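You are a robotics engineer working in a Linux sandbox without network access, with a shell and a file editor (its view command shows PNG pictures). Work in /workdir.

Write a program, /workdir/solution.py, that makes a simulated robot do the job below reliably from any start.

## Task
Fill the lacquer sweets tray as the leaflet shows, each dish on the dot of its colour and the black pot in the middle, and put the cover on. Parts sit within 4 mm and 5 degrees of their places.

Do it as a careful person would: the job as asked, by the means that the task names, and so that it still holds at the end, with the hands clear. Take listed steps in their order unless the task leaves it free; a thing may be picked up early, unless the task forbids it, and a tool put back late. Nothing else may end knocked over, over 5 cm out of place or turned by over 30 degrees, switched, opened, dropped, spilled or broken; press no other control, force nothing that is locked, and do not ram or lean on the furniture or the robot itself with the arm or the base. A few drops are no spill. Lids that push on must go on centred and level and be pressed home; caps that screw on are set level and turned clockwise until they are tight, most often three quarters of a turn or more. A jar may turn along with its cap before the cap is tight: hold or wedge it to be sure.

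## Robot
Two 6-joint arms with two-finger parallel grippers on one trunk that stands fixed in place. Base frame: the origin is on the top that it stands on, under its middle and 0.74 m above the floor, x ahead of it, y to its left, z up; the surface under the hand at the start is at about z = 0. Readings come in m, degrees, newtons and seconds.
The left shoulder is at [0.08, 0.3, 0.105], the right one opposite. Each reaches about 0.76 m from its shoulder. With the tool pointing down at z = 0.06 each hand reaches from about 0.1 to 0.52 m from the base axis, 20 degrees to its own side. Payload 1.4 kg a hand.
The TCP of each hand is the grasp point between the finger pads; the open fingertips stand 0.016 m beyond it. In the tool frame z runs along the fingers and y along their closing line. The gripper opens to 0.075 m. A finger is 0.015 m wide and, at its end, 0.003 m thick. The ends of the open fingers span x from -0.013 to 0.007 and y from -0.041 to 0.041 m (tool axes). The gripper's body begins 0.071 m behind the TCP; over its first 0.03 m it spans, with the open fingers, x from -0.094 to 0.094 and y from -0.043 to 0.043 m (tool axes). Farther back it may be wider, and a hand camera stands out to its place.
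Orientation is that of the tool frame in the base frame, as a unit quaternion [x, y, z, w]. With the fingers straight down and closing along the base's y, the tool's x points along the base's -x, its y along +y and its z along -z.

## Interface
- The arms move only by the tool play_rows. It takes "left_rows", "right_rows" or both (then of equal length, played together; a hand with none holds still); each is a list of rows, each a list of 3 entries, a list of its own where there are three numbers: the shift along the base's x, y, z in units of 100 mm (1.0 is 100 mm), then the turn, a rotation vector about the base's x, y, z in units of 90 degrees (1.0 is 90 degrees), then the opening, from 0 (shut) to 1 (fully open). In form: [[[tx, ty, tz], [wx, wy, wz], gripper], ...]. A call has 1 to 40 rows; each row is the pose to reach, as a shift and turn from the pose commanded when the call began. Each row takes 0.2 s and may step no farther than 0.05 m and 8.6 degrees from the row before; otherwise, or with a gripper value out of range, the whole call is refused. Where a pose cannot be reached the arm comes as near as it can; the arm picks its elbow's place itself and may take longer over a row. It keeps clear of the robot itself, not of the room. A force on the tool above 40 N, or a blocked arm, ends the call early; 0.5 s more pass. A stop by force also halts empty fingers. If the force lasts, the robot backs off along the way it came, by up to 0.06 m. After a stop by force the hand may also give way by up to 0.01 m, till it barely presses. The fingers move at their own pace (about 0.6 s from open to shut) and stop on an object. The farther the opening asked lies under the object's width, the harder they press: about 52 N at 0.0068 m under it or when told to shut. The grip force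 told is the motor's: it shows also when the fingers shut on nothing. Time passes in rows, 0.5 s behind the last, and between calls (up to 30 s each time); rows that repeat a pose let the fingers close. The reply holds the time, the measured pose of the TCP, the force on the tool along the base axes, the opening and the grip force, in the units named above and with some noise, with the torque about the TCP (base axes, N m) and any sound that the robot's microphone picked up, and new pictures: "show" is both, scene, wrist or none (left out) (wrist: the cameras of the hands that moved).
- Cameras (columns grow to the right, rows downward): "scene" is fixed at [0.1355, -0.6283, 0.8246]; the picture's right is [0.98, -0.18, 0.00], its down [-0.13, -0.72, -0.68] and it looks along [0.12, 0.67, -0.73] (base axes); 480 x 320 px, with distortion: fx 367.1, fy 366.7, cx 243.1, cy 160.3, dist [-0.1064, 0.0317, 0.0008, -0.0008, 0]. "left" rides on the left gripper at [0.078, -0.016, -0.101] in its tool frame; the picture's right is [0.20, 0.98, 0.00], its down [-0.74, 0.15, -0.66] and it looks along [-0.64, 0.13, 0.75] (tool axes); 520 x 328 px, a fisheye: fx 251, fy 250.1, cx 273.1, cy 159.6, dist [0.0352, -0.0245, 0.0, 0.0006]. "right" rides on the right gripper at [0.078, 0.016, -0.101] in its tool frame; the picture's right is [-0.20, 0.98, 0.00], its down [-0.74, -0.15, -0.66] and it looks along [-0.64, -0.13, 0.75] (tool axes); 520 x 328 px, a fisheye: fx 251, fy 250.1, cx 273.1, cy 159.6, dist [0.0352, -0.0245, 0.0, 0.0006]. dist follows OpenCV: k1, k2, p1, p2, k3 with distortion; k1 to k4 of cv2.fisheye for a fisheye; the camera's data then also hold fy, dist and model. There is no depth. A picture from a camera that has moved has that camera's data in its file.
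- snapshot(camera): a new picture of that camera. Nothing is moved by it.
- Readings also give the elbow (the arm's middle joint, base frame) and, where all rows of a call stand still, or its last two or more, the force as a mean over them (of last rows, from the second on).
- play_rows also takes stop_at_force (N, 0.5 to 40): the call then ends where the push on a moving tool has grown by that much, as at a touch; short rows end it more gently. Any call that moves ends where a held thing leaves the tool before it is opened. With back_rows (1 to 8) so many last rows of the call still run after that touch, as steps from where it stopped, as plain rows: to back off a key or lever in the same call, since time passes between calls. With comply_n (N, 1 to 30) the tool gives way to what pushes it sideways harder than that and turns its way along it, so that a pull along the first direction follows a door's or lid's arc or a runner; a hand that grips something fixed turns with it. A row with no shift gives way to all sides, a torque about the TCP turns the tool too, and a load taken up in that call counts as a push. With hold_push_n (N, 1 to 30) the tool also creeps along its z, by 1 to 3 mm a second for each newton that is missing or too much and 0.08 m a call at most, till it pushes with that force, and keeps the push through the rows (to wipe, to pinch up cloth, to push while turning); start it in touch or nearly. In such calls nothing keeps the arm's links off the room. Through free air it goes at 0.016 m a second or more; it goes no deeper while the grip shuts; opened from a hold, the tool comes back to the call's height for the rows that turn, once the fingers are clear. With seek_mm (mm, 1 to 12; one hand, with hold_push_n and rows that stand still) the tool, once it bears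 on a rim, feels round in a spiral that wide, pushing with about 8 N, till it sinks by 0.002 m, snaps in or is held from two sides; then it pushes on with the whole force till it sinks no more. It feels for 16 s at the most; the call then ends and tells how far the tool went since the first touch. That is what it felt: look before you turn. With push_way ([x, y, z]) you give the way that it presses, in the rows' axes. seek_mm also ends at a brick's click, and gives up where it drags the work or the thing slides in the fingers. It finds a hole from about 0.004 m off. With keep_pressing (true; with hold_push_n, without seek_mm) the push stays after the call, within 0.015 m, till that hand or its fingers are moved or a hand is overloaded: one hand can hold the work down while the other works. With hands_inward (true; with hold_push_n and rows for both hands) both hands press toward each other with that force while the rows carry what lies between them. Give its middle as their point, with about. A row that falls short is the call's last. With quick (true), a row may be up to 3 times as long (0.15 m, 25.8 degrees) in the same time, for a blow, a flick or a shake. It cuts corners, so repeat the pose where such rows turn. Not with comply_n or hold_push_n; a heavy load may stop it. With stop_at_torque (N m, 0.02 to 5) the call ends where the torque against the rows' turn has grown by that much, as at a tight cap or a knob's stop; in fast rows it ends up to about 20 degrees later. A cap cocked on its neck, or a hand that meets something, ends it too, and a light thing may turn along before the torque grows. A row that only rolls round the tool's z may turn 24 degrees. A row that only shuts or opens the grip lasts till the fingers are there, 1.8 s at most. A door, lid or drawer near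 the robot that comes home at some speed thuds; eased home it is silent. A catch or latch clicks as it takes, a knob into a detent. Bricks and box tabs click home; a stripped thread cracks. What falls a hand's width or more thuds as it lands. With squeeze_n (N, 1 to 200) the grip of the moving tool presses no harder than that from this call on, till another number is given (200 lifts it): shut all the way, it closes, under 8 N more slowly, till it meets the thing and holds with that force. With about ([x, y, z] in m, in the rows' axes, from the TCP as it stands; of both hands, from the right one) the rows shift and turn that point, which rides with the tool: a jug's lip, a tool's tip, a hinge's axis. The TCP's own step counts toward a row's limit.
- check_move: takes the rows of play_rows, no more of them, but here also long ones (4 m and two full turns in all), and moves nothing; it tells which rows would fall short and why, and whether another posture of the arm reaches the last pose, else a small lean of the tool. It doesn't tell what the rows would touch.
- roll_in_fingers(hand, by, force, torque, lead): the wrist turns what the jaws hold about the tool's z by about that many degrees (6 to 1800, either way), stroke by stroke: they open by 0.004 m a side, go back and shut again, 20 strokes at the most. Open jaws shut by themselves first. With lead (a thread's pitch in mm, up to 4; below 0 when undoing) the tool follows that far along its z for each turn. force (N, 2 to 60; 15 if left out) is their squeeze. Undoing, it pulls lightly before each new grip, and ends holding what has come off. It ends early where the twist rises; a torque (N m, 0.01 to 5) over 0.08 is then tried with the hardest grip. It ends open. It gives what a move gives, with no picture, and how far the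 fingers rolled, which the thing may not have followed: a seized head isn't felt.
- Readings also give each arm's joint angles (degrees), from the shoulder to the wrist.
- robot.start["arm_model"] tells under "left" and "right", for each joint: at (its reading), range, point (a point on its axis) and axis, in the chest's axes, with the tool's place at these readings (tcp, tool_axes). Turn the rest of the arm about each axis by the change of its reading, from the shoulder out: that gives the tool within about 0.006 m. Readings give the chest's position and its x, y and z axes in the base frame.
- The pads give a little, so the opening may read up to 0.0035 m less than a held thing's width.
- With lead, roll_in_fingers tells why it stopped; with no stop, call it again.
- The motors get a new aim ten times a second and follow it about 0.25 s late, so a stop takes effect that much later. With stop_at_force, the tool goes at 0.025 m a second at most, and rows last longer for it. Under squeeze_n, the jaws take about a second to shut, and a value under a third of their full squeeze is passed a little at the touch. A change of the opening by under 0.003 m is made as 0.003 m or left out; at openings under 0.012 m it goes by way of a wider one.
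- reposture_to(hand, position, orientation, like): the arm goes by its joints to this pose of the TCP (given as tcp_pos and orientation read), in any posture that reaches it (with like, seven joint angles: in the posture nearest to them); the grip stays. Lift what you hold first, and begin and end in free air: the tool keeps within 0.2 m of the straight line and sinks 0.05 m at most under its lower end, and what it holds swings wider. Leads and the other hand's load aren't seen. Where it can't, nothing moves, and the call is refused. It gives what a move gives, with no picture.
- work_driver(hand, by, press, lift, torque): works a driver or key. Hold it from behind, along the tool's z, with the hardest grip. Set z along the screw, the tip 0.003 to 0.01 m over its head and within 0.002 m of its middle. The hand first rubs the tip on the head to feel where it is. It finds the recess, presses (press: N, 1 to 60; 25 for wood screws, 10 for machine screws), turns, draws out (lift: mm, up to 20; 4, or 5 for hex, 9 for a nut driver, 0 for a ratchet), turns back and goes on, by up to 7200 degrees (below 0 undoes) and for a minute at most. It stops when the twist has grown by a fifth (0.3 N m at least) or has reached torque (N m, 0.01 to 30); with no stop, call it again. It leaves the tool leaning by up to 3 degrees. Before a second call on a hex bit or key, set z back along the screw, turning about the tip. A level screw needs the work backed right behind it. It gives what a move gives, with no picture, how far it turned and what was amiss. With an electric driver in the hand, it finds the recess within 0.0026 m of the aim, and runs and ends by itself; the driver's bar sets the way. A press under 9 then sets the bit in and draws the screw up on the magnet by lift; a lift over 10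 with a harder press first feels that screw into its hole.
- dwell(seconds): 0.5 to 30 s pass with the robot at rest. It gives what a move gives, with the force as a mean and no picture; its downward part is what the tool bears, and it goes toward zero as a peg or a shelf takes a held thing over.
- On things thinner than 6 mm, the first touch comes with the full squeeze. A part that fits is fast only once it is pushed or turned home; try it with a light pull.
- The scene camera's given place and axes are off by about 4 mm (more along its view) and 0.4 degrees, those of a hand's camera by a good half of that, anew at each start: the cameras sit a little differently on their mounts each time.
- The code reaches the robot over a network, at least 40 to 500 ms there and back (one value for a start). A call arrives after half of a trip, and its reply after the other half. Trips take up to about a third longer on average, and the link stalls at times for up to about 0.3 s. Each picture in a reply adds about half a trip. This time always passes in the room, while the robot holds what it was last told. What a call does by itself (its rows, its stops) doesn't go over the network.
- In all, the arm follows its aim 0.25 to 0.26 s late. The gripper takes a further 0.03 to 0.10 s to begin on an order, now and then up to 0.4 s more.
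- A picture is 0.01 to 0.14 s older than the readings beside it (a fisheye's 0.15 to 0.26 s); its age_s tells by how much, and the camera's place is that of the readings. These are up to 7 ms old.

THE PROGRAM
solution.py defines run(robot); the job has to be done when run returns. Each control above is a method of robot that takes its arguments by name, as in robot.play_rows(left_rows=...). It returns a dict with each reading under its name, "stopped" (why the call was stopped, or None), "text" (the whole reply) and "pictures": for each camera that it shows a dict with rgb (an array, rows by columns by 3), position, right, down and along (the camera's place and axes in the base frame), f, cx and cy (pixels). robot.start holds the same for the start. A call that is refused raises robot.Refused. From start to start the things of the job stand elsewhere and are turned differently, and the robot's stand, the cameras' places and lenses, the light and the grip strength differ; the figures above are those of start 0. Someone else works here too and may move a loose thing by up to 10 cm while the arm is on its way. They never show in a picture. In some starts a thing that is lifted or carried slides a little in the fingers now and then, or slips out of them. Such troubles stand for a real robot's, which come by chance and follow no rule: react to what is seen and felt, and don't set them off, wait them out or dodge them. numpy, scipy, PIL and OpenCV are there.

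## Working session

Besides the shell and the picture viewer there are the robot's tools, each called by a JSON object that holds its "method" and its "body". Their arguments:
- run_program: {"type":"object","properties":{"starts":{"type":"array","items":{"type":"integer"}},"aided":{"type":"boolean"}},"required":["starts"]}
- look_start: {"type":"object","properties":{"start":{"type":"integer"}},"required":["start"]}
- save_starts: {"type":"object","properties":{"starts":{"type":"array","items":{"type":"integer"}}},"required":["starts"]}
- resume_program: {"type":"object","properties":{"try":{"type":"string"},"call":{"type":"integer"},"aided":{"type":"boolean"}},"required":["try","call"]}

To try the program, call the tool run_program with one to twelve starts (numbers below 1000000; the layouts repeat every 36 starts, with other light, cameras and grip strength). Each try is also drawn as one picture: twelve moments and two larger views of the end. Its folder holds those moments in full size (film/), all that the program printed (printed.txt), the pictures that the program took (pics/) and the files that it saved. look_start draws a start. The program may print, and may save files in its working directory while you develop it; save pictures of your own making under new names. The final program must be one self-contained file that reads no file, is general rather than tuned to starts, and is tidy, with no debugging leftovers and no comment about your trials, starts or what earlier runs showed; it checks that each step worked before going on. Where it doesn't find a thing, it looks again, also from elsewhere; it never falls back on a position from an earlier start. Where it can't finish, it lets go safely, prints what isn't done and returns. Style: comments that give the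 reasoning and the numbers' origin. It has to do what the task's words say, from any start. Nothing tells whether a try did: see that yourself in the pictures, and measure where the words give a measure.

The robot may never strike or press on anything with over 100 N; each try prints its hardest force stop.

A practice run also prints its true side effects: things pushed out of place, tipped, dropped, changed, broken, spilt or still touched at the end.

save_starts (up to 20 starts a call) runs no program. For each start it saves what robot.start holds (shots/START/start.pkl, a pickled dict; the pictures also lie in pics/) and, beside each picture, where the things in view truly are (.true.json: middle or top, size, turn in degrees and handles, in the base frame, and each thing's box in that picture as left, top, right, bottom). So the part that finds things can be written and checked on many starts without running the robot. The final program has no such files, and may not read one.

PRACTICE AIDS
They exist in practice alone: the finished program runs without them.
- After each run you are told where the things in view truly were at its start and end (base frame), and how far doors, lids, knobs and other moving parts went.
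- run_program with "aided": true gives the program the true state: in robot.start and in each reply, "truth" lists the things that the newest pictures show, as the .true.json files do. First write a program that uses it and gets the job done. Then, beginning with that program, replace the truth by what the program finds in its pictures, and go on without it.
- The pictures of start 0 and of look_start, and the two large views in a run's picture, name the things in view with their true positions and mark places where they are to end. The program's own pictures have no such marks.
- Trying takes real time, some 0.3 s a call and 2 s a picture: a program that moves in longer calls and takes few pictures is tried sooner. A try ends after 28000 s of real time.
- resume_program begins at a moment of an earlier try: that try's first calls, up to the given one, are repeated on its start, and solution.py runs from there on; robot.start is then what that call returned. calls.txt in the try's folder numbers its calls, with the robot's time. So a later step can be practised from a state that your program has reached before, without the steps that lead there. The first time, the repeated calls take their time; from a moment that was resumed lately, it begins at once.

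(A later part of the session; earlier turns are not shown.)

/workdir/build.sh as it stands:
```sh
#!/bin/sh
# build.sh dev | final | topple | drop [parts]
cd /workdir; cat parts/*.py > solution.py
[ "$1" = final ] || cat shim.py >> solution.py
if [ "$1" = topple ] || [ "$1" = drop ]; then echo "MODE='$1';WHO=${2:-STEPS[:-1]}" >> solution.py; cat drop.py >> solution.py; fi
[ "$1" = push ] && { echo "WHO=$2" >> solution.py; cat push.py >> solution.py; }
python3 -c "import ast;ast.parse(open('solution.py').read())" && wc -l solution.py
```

```bash
cd /workdir && cat parts/70_plan.py
```

```text
# ---------------------------------------------------------------- planning

# The robot refuses to bring the fingers within about a centimetre of its bases.
BASES = [box((x - 0.03, x + 0.03), (y - 0.10, y + 0.10), (0, 0.08)) for x, y, _ in map(foot, HANDS)]

EMPTY_FLOOR = 0.11  # empty fingers travel above the tallest loose thing, the cover's knob
SHAFT = 0.036       # the last of the way down lies between dishes, and has to be level
HOPELESS = 100.0    # the cost of a spot that is good only for getting rid of a part
SHOVE = 0.075       # the fingers' way in a push; the part goes about 1.5 cm less
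RELAY_COST = 3.0    # setting a part down for a new grip counts as much as a grip tilted by 35 degrees


class Grip:
    """The ways to hold a part: tool poses in its frame, each with a cost that grows with its tilt.

    The fingers reach only `depth` below the top, so that they stay some millimetres above the
    tray's rim (for a dish), the dishes (for the pot) or the flange under the cover's knob.
    They come down the z axis of `frame`, and the part is set on the table in the pose `stance`."""

    def __init__(self, top, depth, width, opening, turns, easy_tilt=20, frame=np.eye(4), stance=np.eye(4)):
        self.top, self.width, self.opening, self.frame, self.stance = top, width, opening, frame, stance
        self.release = width + 0.010
        pad, poses, costs = skin(finger(0, 1), 0.002), [], []
        for tilt in np.arange(-45, 46, 5) * DEG:
            points = apply(DOWN @ rot_y(tilt), pad)
            lowest = points[:, 2].min()
            touching = points[points[:, 2] < lowest + depth, 0]
            centred = shift(-(touching.min() + touching.max()) / 2, 0, top - depth - lowest)
            for turn in np.arange(turns) * 2 * np.pi / turns:
                poses.append(frame @ rot_z(turn) @ centred @ DOWN @ rot_y(tilt))
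                costs.append((tilt / (easy_tilt * DEG)) ** 2)
        self.poses, self.costs = np.array(poses), np.array(costs)

    def clear_of(self, arm, T, tool, height):
        """A tool pose, drawn back till the fingers are this high over the top of the part at T."""
        base = T @ self.frame
        return base @ arm.raised(inv(base) @ tool, self.top + height)


def righting_grips(shape):
    """Grips for a part that lies on a wall or on its lid. It is put down on an edge, leaning 15
    degrees past its balance, and so sinks from its wall onto its bottom, or from its lid onto a wall."""
    moments = cv2.moments(shape.outline.astype(np.float32) * 1000)
    centre = np.r_[np.array([moments["m10"], moments["m01"]]) / moments["m00"] / 1000, shape.height / 2]
    corners, walls = shape.solids[0].corners - centre, [normal for _, _, normal in sides(shape.outline)]
    for wall, under, onto, tilt in [(wall, wall, -UP, 90) for wall in walls] + [(walls[0], UP, walls[0], 180)]:
        axes = np.c_[np.cross(onto, under), -onto, -under]
        low, high = (corners @ axes).min(0), (corners @ axes).max(0)
        frame = shift(*centre + axes @ [0, (low[1] + high[1]) / 2, low[2]])
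        frame[:3, :3] = axes
        lean = np.arctan2(-low[1], -low[2]) + 15 * DEG
        stance = to_pose(np.r_[np.cross(UP, wall) * (tilt * DEG - lean), 0, 0, 0])
        stance[:3, 3] = -stance[:3, :3] @ centre - (corners @ stance[2, :3]).min() * UP
        _, width, top = high - low
        yield Grip(top, 0.3 * top, width, FULL_OPENING, 2, frame=frame, stance=stance)


GRIPS = dict.fromkeys(DOTS, Grip(DISH_TOP, 0.017, 0.056, FULL_OPENING, 2))  # by its two parallel walls
GRIPS["pot"] = Grip(POT_TOP, 0.016, 0.050, 0.070, 6)
GRIPS["cover"] = Grip(KNOB_TOP, 0.018, 0.026, 0.050, 12, easy_tilt=12)  # a tilted hand sees less through it
RIGHTING = dict.fromkeys(DOTS, list(righting_grips(SHAPES["red"])))
RIGHTING.update(pot=list(righting_grips(SHAPES["pot"])), cover=[])
# To push a part, the fingertips stand 30 mm apart and 12 mm over the table, too low to tip it.
PUSHER = Grip(0.030, 0.018, 0.0, 0.030, 2, easy_tilt=25)

# Where a true grip is not to be had, the hand may lean sideways (degrees) or stand beside the part
# (metres across the jaws), since closing jaws put that right; or it may grip off the part's middle.
DEVIATIONS = np.array([(lean, 0, 0) for lean in (0, -5, 5, -10, 10, -15, 15)]
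                      + [(0, x, y) for x in (0, -0.007, 0.007) for y in (0, -0.006, 0.006) if x or y])


def ranked(options):
    return sorted(options, key=lambda option: option[0])


class Planner:
    """Chooses arms, grips, places to set a part down, and ways between them."""

    def __init__(self, world, arms):
        self.world, self.arms = world, arms

    def clearance(self, points, skip):
        """The least distance of each set of points from the fixtures and the known things."""
        least = np.min([solid.distance(points).min(-1) for solid in FIXTURES], axis=0)
        for name in self.world.known():
            if name != skip:
                local = apply(inv(self.world.pose(name)), points)
                for solid in SHAPES[name].solids:
                    least = np.minimum(least, solid.distance(local).min(-1))
        return least

    def body_room(self, poses, skip):
        points = apply(poses, BODY)
        return np.minimum(self.clearance(points, skip), points[..., 2].min(-1))

    def strain(self, arm, poses, margin=2 * DEG):
        """A cost for coming near the joints' limits; infinite within the margin, and where
        the gripper's body would meet the table."""
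        slack, height = arm.slack(poses), apply(poses, HOUSING.corners)[..., 2].min(-1)
        return np.where((slack < margin) | (height < 0.006), np.inf, 1.5 * ramp(slack, 10 * DEG, 0) ** 2)

    def crowding(self, arm, poses, opening, name, cost, margin=0.0015):
        """Add to each finite cost one for the hand's coming near other things."""
        cost, possible = cost.copy(), np.isfinite(cost)
        if possible.any():
            jaws = apply(poses[possible], finger_points(opening))
            room = np.minimum(self.clearance(jaws, name), self.body_room(poses[possible], name) / 4)
            blocked = (room < margin) | [arm.meets_itself(T) for T in poses[possible]]
            cost[possible] += np.where(blocked, np.inf, ramp(room, 0.005, 0))
            for base in BASES:
                cost[possible] += 30 * ramp(base.distance(jaws).min(-1), 0.018, -0.012)
        return cost

    def seat_costs(self, arm, name, grasps, leeway=0):
        """The cost of seating a part, by grasp and by turn of the part. A plan keeps margins from
        the joints' limits and the neighbours; `leeway` gives them up once the part is in hand."""
        seats = self.world.whereabouts("tray") @ seat(name) @ SHAPES[name].symmetries
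        poses, margin = seats @ grasps[:, None], (2 - leeway) * DEG
        cost = np.maximum(self.strain(arm, poses, margin), self.strain(arm, shift(z=SHAFT) @ poses, margin))
        return self.crowding(arm, poses, GRIPS[name].release, name, cost, 0.0015 * (1 - leeway))

    def spots(self, name, grip):
        """The poses in which a part can be set on the table from this kind of grip, each with the cost
        of seating it from there. A toppled part that cannot be righted as it is held is only moved,
        as it lies, to where an upright hand reaches it."""
        shape, usual = SHAPES[name], GRIPS[name]
        places = np.array([(x, y, 0) for x in np.arange(0.17, 0.52, 0.025) for y in np.arange(-0.45, 0.46, 0.025)])
        circle = at_height(hexagon(shape.radius), 0.005)
        room = self.clearance(places[:, None] + np.vstack([circle, circle / 2]), name)
        yaws = np.arange(0, 360 / shape.turns, 20) * DEG
        free = room > 0.02
        spots = to_pose([(0, 0, yaw, *place) for place in places[free] for yaw in yaws] or np.zeros((0, 6)))
        onward = np.full(len(spots), HOPELESS)
        for arm in self.arms:
            costs = usual.costs + self.seat_costs(arm, name, usual.poses).min(1)
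            for grasp, cost in zip(usual.poses[np.isfinite(costs)], costs[np.isfinite(costs)]):
                onward = np.minimum(onward, cost + self.strain(arm, spots @ grasp, 4 * DEG))
        onward += np.repeat(ramp(room[free], 0.07, 0.02), len(yaws))
        spots, onward = (spots[:, None] @ shape.symmetries).reshape(-1, 4, 4), np.repeat(onward, shape.turns)
        if grip not in RIGHTING[name]:
            return spots, onward
        lying, upright = spots @ inv(grip.frame), grip.poses[grip.costs < 0.3]
        regrip = np.min([self.strain(arm, lying @ pose, 4 * DEG) for arm in self.arms for pose in upright], axis=0)
        detour = 2 * RELAY_COST + np.minimum(regrip, HOPELESS)
        return np.r_[spots @ grip.stance, lying], np.r_[onward, onward + detour]

    def grip_for(self, name):
        """The kind of grip that comes at a part from above, however it lies."""
        T, usual = self.world.pose(name), GRIPS[name]
        return max([usual, *RIGHTING[name]], key=lambda grip: (T @ grip.frame)[2, 2] + 0.1 * (grip is usual))

    def picks(self, name, grip, tried, relay=None):
        """The ways to pick a part up, for seating it directly or for a relay by these spots: cost,
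        arm, kind of grip, opening, the tool's pose (part's frame) and the grasp that results."""
        found, (lean, off_middle, aside) = [], DEVIATIONS.T
        grasps = grip.poses[:, None] @ np.array([shift(x) for x in off_middle])
        # The hand leans about a point near its fingertips, so that both stay equally clear of the part.
        picks = grasps @ np.array([shift(0, y, 0.012) @ rot_x(angle * DEG) @ shift(z=-0.012)
                                   for angle, y in zip(lean, aside)])
        poses = self.world.pose(name) @ picks
        awkward = (lean / 4) ** 2 + 4 * (aside != 0) + np.where(off_middle, np.inf if name == "cover" else 3, 0)
        for arm in self.arms:
            cost = grip.costs[:, None] + awkward + self.strain(arm, poses)
            for i in np.flatnonzero(np.isfinite(cost).any(1)):
                if relay is None:
                    cost[i] += self.seat_costs(arm, name, grip.poses[i:i + 1]).min()
                else:
                    spots, onward = relay
                    strain = self.strain(arm, spots @ grip.poses[i], 4 * DEG)
                    cost[i] += RELAY_COST + (strain + onward).min(initial=np.inf)
            for hand, failed in tried:  # try another way than one that has just failed
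                alike = np.linalg.norm(to_vector(inv(failed) @ grip.poses)[:, :3], axis=1) < 8 * DEG
                cost[alike] += 2 * (hand == arm.hand)
            # A narrower opening fits between things, but leaves less room for error.
            narrow = np.where((aside != 0) | (np.abs(lean) > 5), np.inf, 1 + (lean / 2) ** 2)
            for opening, risk in ((grip.opening, 0), (grip.release, narrow)):
                total = self.crowding(arm, poses, opening, name, cost + risk)
                found += [(total[i, k], arm, grip, opening, picks[i, k], grasps[i, k])
                          for i, k in np.argwhere(np.isfinite(total))]
        return found

    def options(self, name, tried):
        """The picks, best first, and no more than are worth checking. Relays take long to work out
        and are often not needed."""
        grip = self.grip_for(name)
        direct = ranked(self.picks(name, grip, tried)) if grip is GRIPS[name] else []
        easy = sum(option[0] < RELAY_COST for option in direct)
        yield from direct[:easy][:20]
        spots, onward = self.spots(name, grip)
        relay = spots[onward < HOPELESS], onward[onward < HOPELESS]
        yield from ranked(direct[easy:] + self.picks(name, grip, tried, relay))[:50]

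    def behind(self, name, frame):
        """Tool poses for pushing a part along the frame's x, a little short of touching it, with their costs."""
        poses = np.concatenate([PUSHER.poses @ rot_x(lean * DEG) for lean in (0, -10, 10)])
        costs = np.concatenate([PUSHER.costs + extra for extra in (0, 1, 1)])
        fingers = apply(poses, finger_points(PUSHER.opening))
        local, backs = inv(self.world.pose(name)) @ frame, np.arange(0.02, SHAPES[name].radius + 0.08, 0.004)
        room = np.array([SHAPES[name].solids[0].distance(apply(local @ shift(-back), fingers)) for back in backs])
        first = (room.min(-1) > 0.006).argmax(0)
        # Fingers that hang over the part would bear on its rim rather than on its wall.
        at_tips = np.where(fingers[..., 2] < 0.018, room[first, np.arange(len(poses))], np.inf).min(-1)
        return frame @ np.array([shift(-back) for back in backs[first]]) @ poses, costs + (at_tips / 0.008) ** 2

    def shoves(self, name):
        """The ways to push a part toward a place where it can be gripped, best first: cost, arm, and the
        tool's first and last pose. Every 30 degrees two fingertips get a hold on a wall or a corner,
        and friction lets them steer it somewhat aside."""
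        T, (spots, onward), found = self.world.pose(name), self.spots(name, GRIPS[name]), []
        body, goals = apply(T, skin(SHAPES[name].solids[0], 0.01)), spots[onward < HOPELESS, :3, 3]
        middle = body.mean(0) * [1, 1, 0]
        for heading in yaw_of(T) + np.arange(12) * 30 * DEG:
            starts, manner = self.behind(name, shift(*middle) @ rot_z(heading))
            for veer in (0, -20, 20):
                steps = np.outer(np.linspace(0, SHOVE, 4), rot_z(heading + veer * DEG)[:3, 0])
                room = self.clearance(body + steps[:, None], name)
                before, after = np.linalg.norm(goals - middle - steps[[0, -1], None], axis=-1).min(-1, initial=1)
                if room.min() < min(room[0], 0.005) - 0.001 or after > max(before - 0.02, 0.03):
                    continue
                ways = np.array([shift(*step) @ starts for step in steps])
                for arm in self.arms:
                    cost = manner + (veer / 15) ** 2 + 100 * after + self.strain(arm, ways).max(0)
                    cost = np.max([self.crowding(arm, way, PUSHER.opening, name, cost) for way in ways], axis=0)
                    found += [(cost[i], arm, ways[0, i], ways[-1, i]) for i in np.argsort(cost)[:12:3]
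                              if np.isfinite(cost[i])]
        return ranked(found)[:40]

    def spots_for(self, arm):
        """Where to set down a part that cannot be seated as it is held: the best places first,
        each clearly apart from those before it."""
        (spots, cost), grasp = self.spots(arm.held, arm.grip), arm.grasp()
        # A part that has swung far in the fingers has to come down on an edge.
        swings = grasp @ np.array([rot_y(angle * DEG) for angle in (0, 15, -15, 30, -30, 45, -45)]) @ inv(grasp)
        heights = apply(spots[-1:, None] @ swings @ grasp, HOUSING.corners)[..., 2].min((0, 2), initial=1)
        spots = spots @ swings[np.minimum(heights, 0.008).argmax()]
        spots[:, 2, 3] -= apply(spots, SHAPES[arm.held].solids[0].corners)[..., 2].min(-1)
        poses = spots @ grasp
        cost = cost + self.strain(arm, poses) + 3 * np.linalg.norm(spots[:, :3, 3] - arm.tool()[:3, 3], axis=1)
        for _ in range(8):  # crowding takes long to work out, so it is done batch by batch
            batch = np.argsort(cost)[:200]
            total = self.crowding(arm, poses[batch], arm.grip.opening, arm.held, cost[batch])
            cost[batch[np.isinf(total)]] = np.inf
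            if np.isfinite(total).any():
                best = spots[batch[total.argmin()]]
                yield best
                cost[np.linalg.norm(spots[:, :3, 3] - best[:3, 3], axis=1) < 0.06] = np.inf

    def floor(self, arm, poses):
        """How high a way has to keep. A load goes no higher than it must, but it allows for things
        near the way having been moved into it, and for missing things, which may be anywhere."""
        if arm.held is None:
            return EMPTY_FLOOR
        floor, reach = 0.055, SHAPES[arm.held].radius + 0.10
        for name in set(SHAPES) - {"leaflet", arm.held}:
            T = self.world.pose(name)
            for solid in SHAPES[name].solids:
                corners = apply(shift(z=FLOOR) if T is None else T, solid.corners)
                if T is None or np.linalg.norm(poses[:, None, :2, 3] - corners[:, :2], axis=-1).min() < reach:
                    floor = max(floor, corners[:, 2].max() + 0.018)
        return floor

    def way(self, arm, goal):
        """Up, across and down. The way across bends in or out where the leaflet or the robot itself
        is near. None if there is no clear way."""
        start = arm.tool()
        a, b = to_polar(arm.hand, start), to_polar(arm.hand, goal)
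        steps = np.linspace(0, 1, 2 + int((np.abs(b - a) / [0.04, 0.015, 0.015, 0.06, 0.06, 0.06]).max()))
        best, most, ends = None, -np.inf, 0.0
        for bend in (0, -0.05, 0.05, -0.10, 0.10, -0.18):
            across = np.array([from_polar(arm.hand, *(a + s * (b - a) + [0, bend * np.sin(np.pi * s), 0, 0, 0, 0]))
                               for s in steps])
            across = arm.raised(across, self.floor(arm, across))
            try:
                up, across, down = map(arm.within_reach, (line(start, across[0]), across, line(across[-1], goal)))
            except Setback:
                continue
            room = np.minimum(self.body_room(across, None), self.clearance(apply(across, arm.load()), None))
            least = min(room.min(), 0.008) if any(map(arm.meets_itself, across[1:-1])) else room.min()
            if least > most:
                best, most, ends = [*up, *across, *down], least, min(room[0], room[-1])
                if most > min(0.015, ends) - 0.002:
                    break
        return best if most > min(0, ends - 0.002) else None
```

```bash
cd /workdir && (timeout 560 python3 t13.py $(seq 0 17) > t13a.txt 2>&1 & timeout 560 python3 t13.py $(seq 18 35) > t13b.txt 2>&1; wait); cat t13a.txt t13b.txt
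```

```text
 0  6s  | l5 l0 | l0 | l0 | l0 | l0 | r10L5 | l-20 | r-20
 1  8s  | l-15 | l0 | l0 l0 | l0 l0 ?white | l0 | l0 | r10 l0
 2 10s  | l-30 | l0 | l10 | l-15 l0 | l0 | l-5L5 | l0 | r-10 l5
 3  5s  | l-5 | l-10 | l0 l0 | l0 | l15 | r5 | r-15 | r5(20)
 4  4s  | l0 | l0 | l0 | l0 | l0 | r0 | l0 | r-20
 5  8s  | l0 | l0 | l-10 | l0 l-5 | l-10 | r-25 | l-10 | r0 l5
 6  6s  | r0 | l-10 | l-35 | l0 r-10 | l5 | r0 l-15 | r10 | r-15
 7  7s  | l0 | l20 | l5L5 | l0 | l0 | l-10 | l5 | r5 l0
 8  9s  | l5 | l-5 | l-5 l0 | l-5 | l-10L10 | l-20 | l10 | r0 l5
 9 10s  | l0 | l0 l0 | l0 | l0 | l5 | r0 l0 | l-25 | r0 l5
10  8s  | l-5 | l-15 l0 | l35L5 | l0 | l0 | r5 | l-15 | r0 l5
11  5s  | l0 | l0 | l5 l0 | l10L5 | l-5 | l-20 | l0 | l10L5
12  5s  | l5L5 | l-15 | l-10 | l0 | l5 | r0 | l0 | r-10
13  6s  | r-5 | r0 | r5 | l0 | l5 r0 | r0 | r5 | r0
14  5s  | l0 | l-5 | l0 r-10 | l-10 | l-15 | r0 r-20 | l-15 | r-25
15  4s  | r10 | r-15 | r-5 | l-35 r0 | r-5 | r0 | r-20 | r5
16  9s  | l-5 l-5 | l-15 | r0 | l0 | l0 r-5 | r25 r0 | l30 | r10
17  4s  | r0 | l0 | l25 | l-20 | l0 | r0 l-10 | l10(22) | r15
18  3s  | l-15 | l0 ?orange | l0 | l0 | r20 | l-10 | r-15
19  6s  | r0 | r0 | l0 r5 | l0 r-5 | l0 | r-10 | l-35 | r5(20)
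20  7s  | r-5 | r0 r0 | r-5 | r-5 | r0 | r0 r0 | l5 r0 | r5
21  7s  | r-20 | l-10L5 | l0 | l0 | l-10L15 r-5 | r20 | l5 | r-10
22  6s  | r5 | l0 l-10 | l0 l0 | l-5 | r5 | r0 | l0 | r0
23 11s  | l0 l0 | l0L5 | l-5 l0 | l0 | l15L5 | l-5 | l-25 | r0 l5
24  6s  | r0 | l-25 r10(24) | r0 | l5 | l0 r0 | r0 | r15(25) | r0
25  5s  | r10 | l-5 | r-10 | l0 l-5 | l-5 | r0 | l-10 | r0
26  7s  | l0 | l0 | l0 | l10 l0 | l-5 ?blue | l-10 | r5 l5(20)
27  7s  | r5 r0 | r0 | r0 | l0L5 r0 | l-20 | r0 r0 | r-20 | r0
28  5s  | r-15 | l0 r-5 | l-10 | l-25 | l-15 | r5 l0 | l-20 | r-15
29  6s  | r0 | r10L5 | r-5 | l0L5 | l0 r0 | r10 | l-20 | r10(30)
30  4s  | l-10 | l-10 | l0 l0 | l-10 | l10 | r0 | r-25 | r-10
31  6s  | r0 | l0 l-10 | r-20 | l-5 | r0 | r0 r0 | l-25 | r0
32  6s  | r0 | l5 | l0 | l-5 | l0 | r0 | l0 | r0
33  5s  | r0 r-15 | l-25 | l-5 | l-15 | r5 | r-5 | l-15 | r10
34  3s  | l-5 | l-10 | l-25 | l-10 | l-25 | r5 r-15 | l-25 | r-20
35  4s  | r20(20) | l0 r15 | r-15 | l5 | r-10 | r-5 | l-25 | r15
```

```bash
cd /workdir && cat parts/50_arm.py; cat push.py; sed -n 1,40p parts/10_geom.py
```

```text
# ---------------------------------------------------------------- moving

FULL_OPENING = 0.075


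class Setback(Exception):
    """A step did not go as planned; the job looks again and plans anew."""


def gap(A, B):
    """Distance and angle between two poses."""
    v = to_vector(inv(A) @ B)
    return np.linalg.norm(v[3:]), np.linalg.norm(v[:3])


def line(A, B):
    """Closely spaced poses along the straight way from A to B."""
    v = to_vector(inv(A) @ B)
    count = int(max(np.linalg.norm(v[3:]) / 0.008, np.linalg.norm(v[:3]) / (2 * DEG))) + 1
    return list(A @ to_pose(np.outer(np.arange(1, count + 1) / count, v)))


def skin(solid, step):
    """Points all over a solid's surface, for testing clearances."""
    hull, points = ConvexHull(solid.corners), [solid.corners]
    for a, b, c in solid.corners[hull.simplices]:
        for start, end in zip(*(np.linspace(a, d, 2 + int(np.ptp([a, b, c], axis=0).max() / step)) for d in (b, c))):
            points.append(np.linspace(start, end, 2 + int(np.linalg.norm(end - start) / step)))
    points = np.vstack(points)
    return points[np.unique((points / step).round() + 0.0, axis=0, return_index=True)[1]]


# The gripper's body with its camera, and the wrist behind it (tool frame).
HOUSING = box((-0.094, 0.100), (-0.046, 0.046), (-0.115, -0.071))
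BODY = np.vstack([skin(HOUSING, 0.02), skin(box((-0.085, -0.005), (-0.04, 0.04), (-0.27, -0.115)), 0.04)])
FINGER = skin(finger(0, 1), 0.008)


def finger_points(width):
    one = FINGER + [0, width / 2, 0]
    return np.vstack([one, one * [1, -1, 1]])


class Arm:
    """One arm, addressed in true poses: the estimated joint offsets are taken out of every command."""

    def __init__(self, robot, hand, estimate):
        self.robot, self.hand, self.estimate = robot, hand, estimate
        self.opening = FULL_OPENING
        self.held = None          # name of the part in the fingers
        self.grip = None          # the kind of grip that it is held by
        self.held_seen = None     # its pose in the camera's frame
        self.held_pattern = None  # the texture of its top when that pose was measured
        self.trim = np.zeros(6)   # what friction and load need on top of the command
        self.read(robot.start)
        self.command = read_pose(robot.start, hand)
        self.adrift = True        # whether `command` is only a guess from the readings

    def read(self, reply):
        self.q = joints(self.hand, read_pose(reply, self.hand))
        self.width, self.posture = reply[self.hand + "_grip_width"], list(reply[self.hand + "_joint angles"])

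    def anchor(self):
        """Rows count from the commanded pose, which is known exactly only after an absolute move."""
        if self.adrift:
            quaternion = Rotation.from_matrix(self.command[:3, :3]).as_quat()
            self.read(self.robot.reposture_to(hand=self.hand, position=self.command[:3, 3].tolist(),
                                              orientation=quaternion.tolist(), like=self.posture))
            self.adrift = False

    def has_dropped(self):
        """Jaws that have closed much farther than the pads can give have lost their part."""
        return self.held is not None and self.width < 0.7 * self.grip.width

    def tool(self):
        return self.estimate.tool(self.hand, self.q)

    def grasp(self):
        """The tool's pose in the frame of the part that it holds."""
        return inv(self.estimate.mount(self.hand) @ self.held_seen)

    def load(self):
        """Points on the fingers and on what they hold (tool frame)."""
        points = finger_points(max(self.opening, self.width))
        if self.held is None:
            return points
        return np.vstack([points, apply(inv(self.grasp()), skin(SHAPES[self.held].solids[0], 0.02))])

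    def slack(self, T):
        """How far the tightest joint stays inside its range at each of these poses, both as it
        is read and as it truly stands; with the arm stretched these differ by ten degrees or more."""
        q = np.array([self.estimate.readings(self.hand, T), joints(self.hand, T)])
        return np.minimum(q - LOWEST, HIGHEST - q).min(axis=(0, -1))

    def meets_itself(self, T):
        """Whether at this pose the arm would come against the mast, the gripper against either arm's
        column or the camera against the upper arm. The distances are the margins that the robot keeps."""
        body, other_foot = apply(T, BODY), foot(self.hand)[:2] * [1, -1]
        if np.linalg.norm(body[:, :2] - other_foot, axis=1).min() < 0.08 or MAST.distance(body).min() < 0.025:
            return True
        camera, *jaws = apply(T, np.array([[0.087, -0.017 * SIDE[self.hand], -0.118],
                                           [-0.025, 0.017, -0.05], [-0.025, -0.017, -0.05]]))
        if np.linalg.norm((camera - foot(self.hand))[:2]) > 0.3 and T[0, 3] > 0.2:
            return False
        frames = np.array(links(self.hand, joints(self.hand, T)))
        if MAST.distance(np.linspace(frames[:3, :3, 3], frames[1:4, :3, 3], 8)).min() < 0.05:
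            return True
        off_arm = apply(inv(frames[0]), camera[None])[0]
        return np.hypot(*off_arm[:2]) < 0.060 or min(np.hypot(*(p - foot(self.hand))[:2]) for p in jaws) < 0.122

    def raised(self, poses, floor):
        """The poses, lifted where needed to keep the fingers and their load above the floor."""
        poses = np.array(poses)
        poses[..., 2, 3] += np.maximum(floor - apply(poses, self.load())[..., 2].min(-1), 0)
        return poses

    def within_reach(self, poses):
        """The poses, with the fingers swung away from the arm's foot as little as it takes: that is
        how the wrist's short pitch range reaches high or far. No pose gets lower by it."""
        load, angles, out = self.load(), np.arange(46) * DEG, []
        for T in poses:
            bearing = joints(self.hand, T)[0]
            leaned = to_pose(np.outer(angles, [np.sin(bearing), -np.cos(bearing), 0, 0, 0, 0])) @ T
            lowest = (leaned[:, 2, :3] @ load.T).min(1)
            leaned[:, :3, 3] = T[:3, 3] + np.outer(np.maximum(lowest[0] - lowest, 0), UP)
            slack = self.slack(leaned)
            if slack.max() < -2 * DEG:
                raise Setback("a pose is out of reach")
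            out.append(leaned[np.minimum(slack, 0).argmax()])
        return np.array(out)

    def unfold(self):
        """Get out of a tight corner, joint by joint, to where the hand is high and free.
        The wrist comes last, so that the hand rises before it turns."""
        q, share = joints(self.hand, self.tool()), np.linspace(0, 1, 60)[1:, None]
        free = np.r_[q[0], np.array([0, 85, 75, 0, 0]) * DEG]
        self.play([forward(self.hand, step) for step in q + share ** [1, 1, 1, 1, 3, 3] * (free - q)])

    def move(self, goal, **options):
        """Go straight to a pose nearby."""
        return self.play(self.within_reach(line(self.tool(), goal)), **options)

    def aim(self, T):
        """The pose to command for a true pose."""
        return forward(self.hand, self.estimate.readings(self.hand, T) + self.trim)

    def rows(self, aims):
        rows, turn = [], np.zeros(3)
        for T in aims:
            short = to_vector(T @ inv(self.command))[:3]
            turn = min(short, short - 2 * np.pi * unit(short), key=lambda v: np.linalg.norm(v - turn))
            rows.append([(10 * (T[:3, 3] - self.command[:3, 3])).tolist(), (turn / (90 * DEG)).tolist(),
                         self.opening / FULL_OPENING])
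        return {self.hand + "_rows": rows}

    def would_fall_short(self, way, onward):
        """The robot's own check, with the fingers as they are. It takes 40 rows at most."""
        poses = [way[i] for i in np.linspace(0, len(way) - 1, 30).astype(int)] + list(onward[::-2][:10][::-1])
        return any("fall short" in key for key in self.robot.check_move(**self.rows(map(self.aim, poses))))

    def play(self, poses, pace=0.03, pause=2, **options):
        """Follow closely spaced true poses at `pace` metres a row; tell why it stopped, if it did."""
        aims = [self.command]
        for T in poses:
            aims += line(aims[-1], self.aim(T))
        rows = [self.command]
        for aim, following in zip(aims[1:], aims[2:]):
            distance, angle = gap(rows[-1], following)
            if distance > pace or angle > min(8, 270 * pace) * DEG:
                rows.append(aim)
        rows = rows[1:] + [aims[-1]] * (1 + pause)
        for first in range(0, len(rows), 40):
            batch = rows[first:first + 40]
            reply = self.robot.play_rows(**self.rows(batch), **options)
            self.read(reply)
            self.command = batch[-1]
            stopped = reply["stopped"] or next((key for key in reply if "out of reach" in key), "")
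            if stopped:  # the arm is then told to stay about where it is
                self.command, self.trim, self.adrift = read_pose(reply, self.hand), np.zeros(6), True
            if self.held is not None and "left the tool" in stopped or self.has_dropped():
                raise Setback("it slipped out of the fingers")
            if stopped:
                return stopped
        return None

    def settle(self, goal, tolerance, tries=3):
        """Friction leaves the arm a millimetre or two short: aim beyond until the readings agree."""
        goal = self.within_reach([goal])[0]
        for _ in range(tries):
            distance, angle = gap(self.tool(), goal)
            if distance < tolerance and angle < tolerance / 0.07:
                break
            error = self.estimate.readings(self.hand, goal) - self.q
            self.trim = np.clip(self.trim + 0.8 * error, -2 * DEG, 2 * DEG)
            self.play([goal], pause=1)

    def set_opening(self, width, **options):
        self.opening = min(width, FULL_OPENING)
        self.play([], pause=6 if width == 0 else 3, **options)

    def look(self):
        """A picture from the hand. A held part shows in it unchanged unless it has moved in the
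        fingers; then, and for a fresh grip, it is measured anew."""
        view = View(self.robot.snapshot(camera=self.hand)["pictures"][self.hand])
        view.hand, view.q = self.hand, joints(self.hand, view.read @ inv(self.estimate.mounts[self.hand]))
        self.q = view.q
        self.estimate.arrive(self.hand, view.q)
        view.pose = self.estimate.camera(self.hand, view.q)
        view.open[view.rays[..., 1] > 0.36] = 0  # the gripper's body
        view.classify()
        tool, fresh = inv(self.estimate.mount(self.hand)), self.held_pattern is None
        moved = self.held is not None and (fresh or not view.still_shows(self.held_pattern))
        if moved:
            fit = fit_in_hand(view, self.held, tool, self.width, self.held_seen, fresh)
            if fit.support > 0.3:
                self.held_seen = fit.pose
        for solid in Jaws(self.width).screens:
            view.open[view.mask(solid, tool, 4)] = 0
        if self.held is not None:
            shape = SHAPES[self.held]
            covered = np.any([view.mask(solid, self.held_seen, 2) for solid in shape.masks], axis=0)
            if moved:
                top = view.mask(prism(0.95 * shape.outline, shape.height - 0.001, shape.height), self.held_seen, 0)
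                self.held_pattern = view.texture() * view.open * covered * top
            view.carried = [(shape, self.held_seen)]
            view.open[covered] = 0
        return view


# ======== practice harness: pushes each part once before gripping it
_fe=Job.fetch;PUSHED=set()
def _fetch(s,n):
    if n not in PUSHED:
        PUSHED.add(n);s.world.lose(n,s.world.pose(n));s.locate(n);s.misses=3;t=REC.truth[n];a=t['centre'],t['yaw']
        try:_fe(s,n)
        finally:
            s.locate(n);t=REC.truth[n];print('## pushed',n,a[0][:2],a[1],'->',t['centre'][:2],t['yaw'],'tilt',t['tilt'])
    _fe(s,n)
Job.fetch=_fetch
_br=Job.bring
def _bring(s,n):
    if n not in WHO:return True
    SV[1]=0
    try:ok=_br(s,n)
    except (Missing,Abort) as e:ok=False
    print('##',n,'ok' if ok else 'FAILED');return True
Job.bring=_bring
"""Fill the lacquer sweets tray in the leaflet's order and put its cover on.

The hand cameras look over the table, and a model of each part is fitted to the edges in their
pictures. The joint readings are off by some degrees, so the same fits also calibrate the arms.
A part is looked at again before it is gripped, measured in the fingers, lowered into its place
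while it and the tray show in one picture, and checked there after it is let go. Where no grip
reaches both a part and its place, it is set down on the way and taken anew. After any setback
(a part has been moved, has slipped or has toppled) the job looks again and plans anew.
"""

import itertools

import cv2
import numpy as np
from scipy.spatial import ConvexHull
from scipy.spatial.transform import Rotation

# ---------------------------------------------------------------- geometry
# Poses are 4 x 4 matrices; lengths are in metres and angles in radians.

DEG = np.pi / 180
UP = np.array([0.0, 0.0, 1.0])


def rot_x(a):
    c, s = np.cos(a), np.sin(a)
    return np.array([[1, 0, 0, 0], [0, c, -s, 0], [0, s, c, 0], [0, 0, 0, 1.0]])


def rot_y(a):
    c, s = np.cos(a), np.sin(a)
    return np.array([[c, 0, s, 0], [0, 1, 0, 0], [-s, 0, c, 0], [0, 0, 0, 1.0]])


def rot_z(a):
    c, s = np.cos(a), np.sin(a)
    return np.array([[c, -s, 0, 0], [s, c, 0, 0], [0, 0, 1, 0], [0, 0, 0, 1.0]])


def shift(x=0.0, y=0.0, z=0.0):
```

```bash
cd /workdir && cat shim.py | head -80; ./build.sh push "['blue']"
```

```text
# ======== development shim
import pickle, time, traceback
NAME={'lacquer sweets tray':'tray','melon seed pot':'pot','lacquer cover':'cover','leaflet':'leaflet',**{c+' sweets dish':c for c in DOTS}}
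def _f(v):return '['+' '.join('%5.1f'%x for x in v)+']'
def _md(T):v=to_vector(T);return _f(v[:3]/DEG)+_f(v[3:]*1e3)
class Rec:
    def __init__(s,robot):s.r=robot;s.start=robot.start;s.Refused=robot.Refused;s.log=[('start',{},robot.start)];s.truth={};s.t=0;s.note(robot.start)
    def note(s,r):
        for t in r.get('truth') or []:
            if t['name'] in NAME:s.truth[NAME[t['name']]]=t
        s.t=r.get('t',s.t);s.last=r
    def __getattr__(s,n):
        def call(**k):
            r=getattr(s.r,n)(**k);s.log.append((n,k,r));s.note(r);return r
        return call
REC=None;VERB=True
import builtins
DIAG=[];BRIEF=[]
def say(*a):
    DIAG.append(' '.join(['%3d %5.0f'%(len(REC.log)-1,REC.t),*map(str,a)]))
def print(*a):say('!!',*a);BRIEF.append(' '.join(map(str,a))[-1500 if 'Traceback' in str(a) else 0:][:1500 if 'Traceback' in str(a) else 70])
def _tp(n):
    t=REC.truth.get(n);return None if t is None else shift(t['centre'][0],t['centre'][1],t['foot_top_z'][0])@rot_z(t['yaw']*DEG)
def _wrap(cls,name,before=None,after=None):
    f=getattr(cls,name)
    def g(s,*a,**k):
        if before:before(s,*a,**k)
        r=f(s,*a,**k)
        if after:after(s,r,*a,**k)
        return r
    setattr(cls,name,g)
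def _fit(f):return 'NONE' if f is None else 'sup %.2f amt %3.0f match %.2f'%(f.support,f.amount,f.match)
def _true(n):
    if n in REC.truth and 'tray' in REC.truth:
        T=inv(_tp('tray')@seat(n))@_tp(n);return 'TRUE '+_md(T@nearest_turn(n,T,np.eye(4)))[19:]+' yaw %.0f tilt %s'%(yaw_of(T@nearest_turn(n,T,np.eye(4)))/DEG,REC.truth[n]['tilt'])
    return ''
_wrap(Job,'choose',after=lambda s,r,n:r and say('== pick',n,r[0].hand,'tilt %.0f lean %.0f open %.0f'%(tilt_of(inv(r[1].frame)@r[3]@DOWN)/DEG,gap(r[2],r[3])[1]/DEG,r[0].opening*1e3),'dev',_f((inv(r[3])@r[2])[1:2,3]*1e3),'at',_f(s.world.pose(n)[:3,3]*1e3),'ptilt %.0f'%(tilt_of(s.world.pose(n))/DEG),'q',_f(joints(r[0].hand,s.world.pose(n)@r[2])/DEG)))
_wrap(Job,'shove',before=lambda s,n:say('== shove',n,_md(s.world.pose(n)),REC.truth.get(n,{}).get('centre')))
_wrap(Job,'insert',before=lambda s,arm,*a:say('== insert',arm.held))
_wrap(Job,'set_down',before=lambda s,arm,*a:say('== set down',arm.held))
_wrap(Job,'survey',after=lambda s,r,t:say('survey',*['%s%s'%(n,_f(s.world.pose(n)[:2,3]*1e3)) if s.world.pose(n) is not None else n+' MISSING' for n in SHAPES]))
_fih=fit_in_hand
def fit_in_hand(v,n,tool,w,T,fresh):
    r=_fih(v,n,tool,w,T,fresh);say('   in hand'+' FRESH'*fresh,_fit(r)[:16],_md(inv(tool)@r.pose@inv(T)@tool));return r
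def _tr(s,r,v,n,e=None):
    say('   glance' if GL else '   track',n,_fit(r),'' if r is None else _md(inv(s.pose(n) if e is None else e)@v.pose@r.pose))
GL=[]
FL=[None]
def _ff(s,r,v,n,a,b,sig,**k):
    if np.allclose(sig,spread(0.7,3,3,0.8)):say('   flat fit',n,_fit(r),_md(inv(a)@r.pose));FL[0]=1
_wrap(World,'fit',after=_ff)
_wrap(World,'glance',before=lambda *a:GL.append(1),after=lambda *a:GL.clear())
_wrap(World,'track',after=_tr)
_wrap(World,'lay',before=lambda s,n,T:n in s.flat and say('   RELAID',n,_md(inv(s.pose(n))@T)))
_wrap(Arm,'would_fall_short',after=lambda s,r,w,b:r and say('   check',s.hand,s.opening,REC.last[s.hand+' hand would fall short'].split('(',1)[1][:130]))
def _pl(s,r,poses,pace=0,pause=0,**o):
    if r or o:say('   play',s.hand,o,'stopped:',r and r[:36],'width %.1f'%(s.width*1e3),'F',_f(REC.last[s.hand+'_ft_force']),_md(inv(poses[-1])@s.tool()) if len(poses) else '')
_wrap(Arm,'play',after=_pl)
def _se(s,r,goal,tol,*a,**k):
    if tol<.002:say('   settled',_md(inv(s.within_reach([goal])[0])@s.tool()),'F',_f(REC.last[s.hand+'_ft_force']))
_wrap(Arm,'settle',after=_se)
LAST=[None]
_wrap(World,'fit',after=lambda s,r,*a,**k:LAST.append(r))
def _pe(s,r,v):
    say('   peer',r,_fit(max(LAST[-7:],key=lambda f:f.support)));del LAST[:]
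    if JOB.holder():_co(0,s.pose('tray'),JOB.holder(),'tray',0)
_wrap(World,'peer',after=_pe)
def _co(s,r,arm,n,planned):
    if n=='tray' and arm.held:
        T=inv(r@seat(arm.held))@arm.tool()@inv(arm.grasp());say('   held vs seat',_md(T@nearest_turn(arm.held,T,np.eye(4))),_true(arm.held))
_wrap(Job,'confirm',after=_co)
_wrap(World,'in_seat',before=lambda *a:FL.__setitem__(0,0),after=lambda s,r,v,n:FL[0] and say('** inspect',n,'seated' if r else 'NOT SEATED',_true(n)))
_wrap(World,'find',after=lambda s,r,v,n:SV[0] or say('   find',n,n in s.fallen,_fit(r),'' if r is None else _md(v.pose@r.pose)))
SV=[0,0]
_wrap(World,'take_stock',before=lambda *a:SV.__setitem__(0,1),after=lambda *a:SV.__setitem__(0,0))
class Abort(BaseException):pass
def _lim(s,t):
    SV[1]+=1
2159 solution.py
```

{"method": "run_program", "body": {"starts": [3024,0,36], "aided": true}}

```text
start 3024: the program ran to its end; ended at 170 s after 71 calls; force stops 0; side effects: none; picture: runs/033_start3024/film.png
truly, at the start (base frame, m): lacquer sweets tray middle [0.349, 0.096, 0.012], turned -87.0 degrees; red sweets dish middle [0.184, 0.213, 0.018], turned -88.0 degrees; yellow sweets dish middle [0.142, 0.032, 0.018], turned 138.0 degrees; green sweets dish middle [0.294, 0.319, 0.018], turned -100.0 degrees; orange sweets dish middle [0.44, 0.314, 0.018], turned -154.0 degrees; blue sweets dish middle [0.068, -0.151, 0.018], turned 24.0 degrees; white sweets dish middle [0.183, 0.416, 0.018], turned -77.0 degrees; melon seed pot middle [0.55, 0.141, 0.028], turned -99.0 degrees; lacquer cover middle [0.4, -0.198, 0.045], turned -112.0 degrees; leaflet middle [0.706, 0.05, 0.133], turned -93.0 degrees
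truly, at the end (base frame, m): lacquer sweets tray middle [0.349, 0.096, 0.012], turned -87.0 degrees; red sweets dish middle [0.184, 0.213, 0.018], turned -88.0 degrees; yellow sweets dish middle [0.142, 0.032, 0.018], turned 138.0 degrees; green sweets dish middle [0.294, 0.319, 0.018], turned -100.0 degrees; orange sweets dish middle [0.44, 0.314, 0.018], turned -154.0 degrees; blue sweets dish middle [0.323, 0.044, 0.026], turned 153.0 degrees; white sweets dish middle [0.183, 0.416, 0.018], turned -77.0 degrees; melon seed pot middle [0.55, 0.141, 0.028], turned -99.0 degrees; lacquer cover middle [0.4, -0.198, 0.045], turned -112.0 degrees
## pushed blue [0.068, -0.151] 24.0 -> [0.118, -0.131] 11.0 tilt 0
blue: no grip reached it where it stood
## blue ok
Not in place: yellow, red, orange, green, white, pot, cover
cpu 34 real 208

start 0: the program ran to its end; ended at 172 s after 75 calls; force stops 0; side effects: none; picture: runs/033_start0/film.png
truly, at the start (base frame, m): lacquer sweets tray middle [0.349, 0.096, 0.012], turned -87.0 degrees; red sweets dish middle [0.184, 0.213, 0.018], turned -88.0 degrees; yellow sweets dish middle [0.142, 0.032, 0.018], turned 138.0 degrees; green sweets dish middle [0.294, 0.319, 0.018], turned -100.0 degrees; orange sweets dish middle [0.44, 0.314, 0.018], turned -154.0 degrees; blue sweets dish middle [0.068, -0.151, 0.018], turned 24.0 degrees; white sweets dish middle [0.183, 0.416, 0.018], turned -77.0 degrees; melon seed pot middle [0.55, 0.141, 0.028], turned -99.0 degrees; lacquer cover middle [0.4, -0.198, 0.045], turned -112.0 degrees; leaflet middle [0.706, 0.05, 0.133], turned -93.0 degrees
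truly, at the end (base frame, m): lacquer sweets tray middle [0.349, 0.096, 0.012], turned -87.0 degrees; red sweets dish middle [0.184, 0.213, 0.018], turned -88.0 degrees; yellow sweets dish middle [0.142, 0.032, 0.018], turned 138.0 degrees; green sweets dish middle [0.294, 0.319, 0.018], turned -100.0 degrees; orange sweets dish middle [0.44, 0.314, 0.018], turned -154.0 degrees; blue sweets dish middle [0.324, 0.044, 0.026], turned 153.0 degrees; white sweets dish middle [0.183, 0.416, 0.018], turned -77.0 degrees; melon seed pot middle [0.55, 0.141, 0.028], turned -99.0 degrees; lacquer cover middle [0.4, -0.198, 0.045], turned -112.0 degrees
## pushed blue [0.068, -0.151] 24.0 -> [0.118, -0.131] 12.0 tilt 0
blue: no grip reached it where it stood
## blue ok
Not in place: yellow, red, orange, green, white, pot, cover
cpu 33 real 208

start 36: the program ran to its end; ended at 147 s after 73 calls; force stops 0; side effects: none; picture: runs/033_start36/film.png
truly, at the start (base frame, m): lacquer sweets tray middle [0.349, 0.096, 0.012], turned -87.0 degrees; red sweets dish middle [0.184, 0.213, 0.018], turned -88.0 degrees; yellow sweets dish middle [0.142, 0.032, 0.018], turned 138.0 degrees; green sweets dish middle [0.294, 0.319, 0.018], turned -100.0 degrees; orange sweets dish middle [0.44, 0.314, 0.018], turned -154.0 degrees; blue sweets dish middle [0.068, -0.151, 0.018], turned 24.0 degrees; white sweets dish middle [0.183, 0.416, 0.018], turned -77.0 degrees; melon seed pot middle [0.55, 0.141, 0.028], turned -99.0 degrees; lacquer cover middle [0.4, -0.198, 0.045], turned -112.0 degrees; leaflet middle [0.706, 0.05, 0.133], turned -93.0 degrees
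truly, at the end (base frame, m): lacquer sweets tray middle [0.349, 0.096, 0.012], turned -87.0 degrees; red sweets dish middle [0.184, 0.213, 0.018], turned -88.0 degrees; yellow sweets dish middle [0.142, 0.032, 0.018], turned 138.0 degrees; green sweets dish middle [0.294, 0.319, 0.018], turned -100.0 degrees; orange sweets dish middle [0.44, 0.314, 0.018], turned -154.0 degrees; blue sweets dish middle [0.323, 0.043, 0.026], turned 154.0 degrees; white sweets dish middle [0.183, 0.416, 0.018], turned -77.0 degrees; lacquer cover middle [0.4, -0.198, 0.045], turned -112.0 degrees
## pushed blue [0.068, -0.151] 24.0 -> [0.117, -0.131] 15.0 tilt 0
blue: no grip reached it where it stood
## blue ok
Not in place: yellow, red, orange, green, white, pot, cover
cpu 32 real 180
```

View /workdir/runs/033_start3024/film.png

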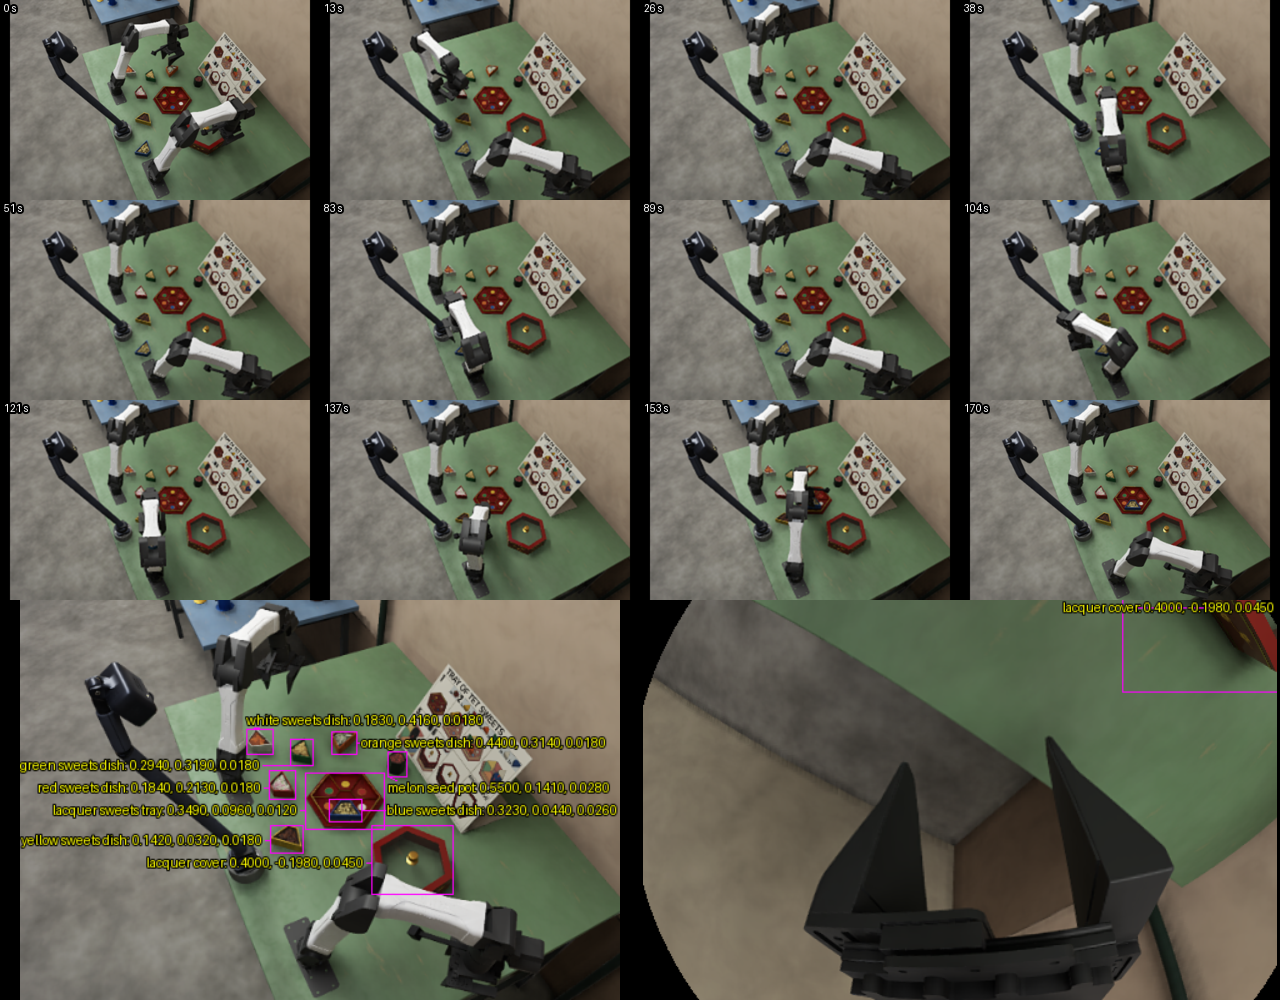

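```bash
cd /workdir && cut -c1-190 runs/033_start3024/diag.txt | grep -v glance | head -60
```

```text
 33    51 survey red[183.0 214.9] yellow[140.4  32.3] green[293.9 321.5] orange[440.1 316.0] blue[ 65.6 -154.7] white[182.7 420.9] pot[552.9 131.3] cover[400.2 -199.2] tray[349.4  96.4] leaf
 35    83    find blue False sup 0.82 amt 121 match 0.87 [ -0.8  -0.5  24.4][ 66.6 -153.7  -0.3]
 35    83 == shove blue [  0.0   0.0  24.5][ 66.3 -153.4   0.0] [0.068, -0.151, 0.018]
 41   110    play right {'stop_at_force': 15} stopped: None width 29.5 F [ -0.2  -0.5   1.7] [ -0.0   0.1   0.2][  0.5   0.0  -0.2]
 42   114    play right {'stop_at_force': 15} stopped: None width 29.5 F [ -0.8  -2.6  -0.4] [ -0.0  -0.2   0.3][ -0.4   1.1   0.6]
 45   121    find blue False sup 0.76 amt 120 match 0.97 [ -0.2  -0.3  11.4][117.1 -132.5  -3.2]
 45   121 !! ## pushed blue [0.068, -0.151] 24.0 -> [0.118, -0.131] 11.0 tilt 0
 45   121 !! blue: no grip reached it where it stood
 46   121 == pick blue right tilt 10 lean 0 open 75 dev [  0.0] at [116.3 -133.6   0.0] ptilt 0 q [ 56.0  -5.3 133.2  59.3  -7.0  44.1]
 48   126    track blue sup 0.99 amt 138 match 0.99 [ -0.3  -0.3  -0.2][ -0.2  -1.5  -0.9]
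 50   129    track blue sup 0.98 amt 142 match 0.97 [ -0.5  -0.4  -0.2][  0.7   0.7  -1.0]
 52   133    play right {'stop_at_force': 15} stopped: None width 74.9 F [  0.2   0.2   2.4] [  0.1  -0.1   0.2][  0.6  -0.6  -1.2]
 52   133    settled [  0.1  -0.1   0.2][  0.6  -0.6  -1.2] F [  0.2   0.2   2.4]
 53   136    play right {'squeeze_n': 30} stopped: None width 55.7 F [ -0.3   0.9   0.6] 
 54   136    in hand FRESH sup 0.74 amt 110 [  0.3  -0.2  -0.1][ -1.1   0.6   0.5]
 55   139 == insert blue
 57   144    track tray sup 0.73 amt 164 match 0.66 [ -0.6   1.0   0.1][  0.0  -4.0   3.5]
 57   144    held vs seat [  0.2  -0.5  -0.5][  0.2  -3.4  68.8] TRUE [ -0.9  -3.6  69.5] yaw 0 tilt 1
 58   147    play right {'stop_at_force': 15} stopped: None width 55.7 F [  3.4   6.4   0.7] [ -0.5  -0.3   0.1][ -2.0  -0.1   1.7]
 59   149    settled [ -0.2  -0.4   0.1][ -0.7   0.9   0.4] F [  4.7   7.0   1.0]
 60   149    track tray sup 0.75 amt 143 match 0.66 [ -0.6   0.7   0.1][ -0.3  -1.1   1.7]
 60   149    held vs seat [  0.1  -0.4  -0.2][  0.7  -0.7  43.9] TRUE [ -0.9  -1.4  44.5] yaw 0 tilt 1
 61   152    play right {'stop_at_force': 15} stopped: None width 55.7 F [  0.2   0.9   0.7] [  0.1  -0.2   0.1][ -0.3  -0.0  -2.0]
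 62   153    settled [ -0.0  -0.2   0.2][  0.4   0.5  -0.4] F [ -2.6  -4.9  -1.2]
 63   153    track tray sup 0.77 amt 156 match 0.69 [ -0.0   0.6   0.1][  0.1  -0.6  -0.4]
 63   153    held vs seat [ -0.1  -0.3  -0.1][  0.4  -1.4  22.4] TRUE [ -0.9  -1.4  23.5] yaw 0 tilt 1
 64   155    play right {'stop_at_force': 15} stopped: None width 55.7 F [  0.3   1.5   0.5] [  0.0  -0.1   0.0][  0.6   0.6  -0.9]
 65   156    settled [  0.1  -0.1   0.0][ -0.3  -0.1  -0.3] F [  0.4   0.6   1.1]
 66   158    play right {'stop_at_force': 15} stopped: None width 55.7 F [ -0.1  -1.3   4.0] [ -0.1  -0.2   0.0][ -0.1   0.9  -0.5]
 67   158    track tray sup 0.77 amt 172 match 0.68 [  0.1   0.4  -0.0][ -0.8  -0.7  -0.1]
 67   158    held vs seat [  0.0  -0.3   0.1][  0.5  -0.5  -0.5] TRUE [ -1.3  -0.5   0.5] yaw 0 tilt 1
 70   163    track tray sup 0.71 amt 180 match 0.61 [ -0.3   0.4   0.2][ -0.0  -0.3   2.1]
 70   163    flat fit blue sup 0.71 amt 103 match 0.40 [  0.2   0.2   0.1][  0.1  -0.7  -1.2]
 70   163    track blue sup 0.74 amt 106 match 0.41 [ -0.2  -1.3  -0.2][  1.5  -1.0  -3.4]
 70   163 ** inspect blue seated TRUE [ -0.4  -0.1   0.5] yaw 0 tilt 0
 70   163 !! ## blue ok
 71   170 !! Not in place: yellow, red, orange, green, white, pot, cover
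 71   170 !! cpu 34 real 208
```

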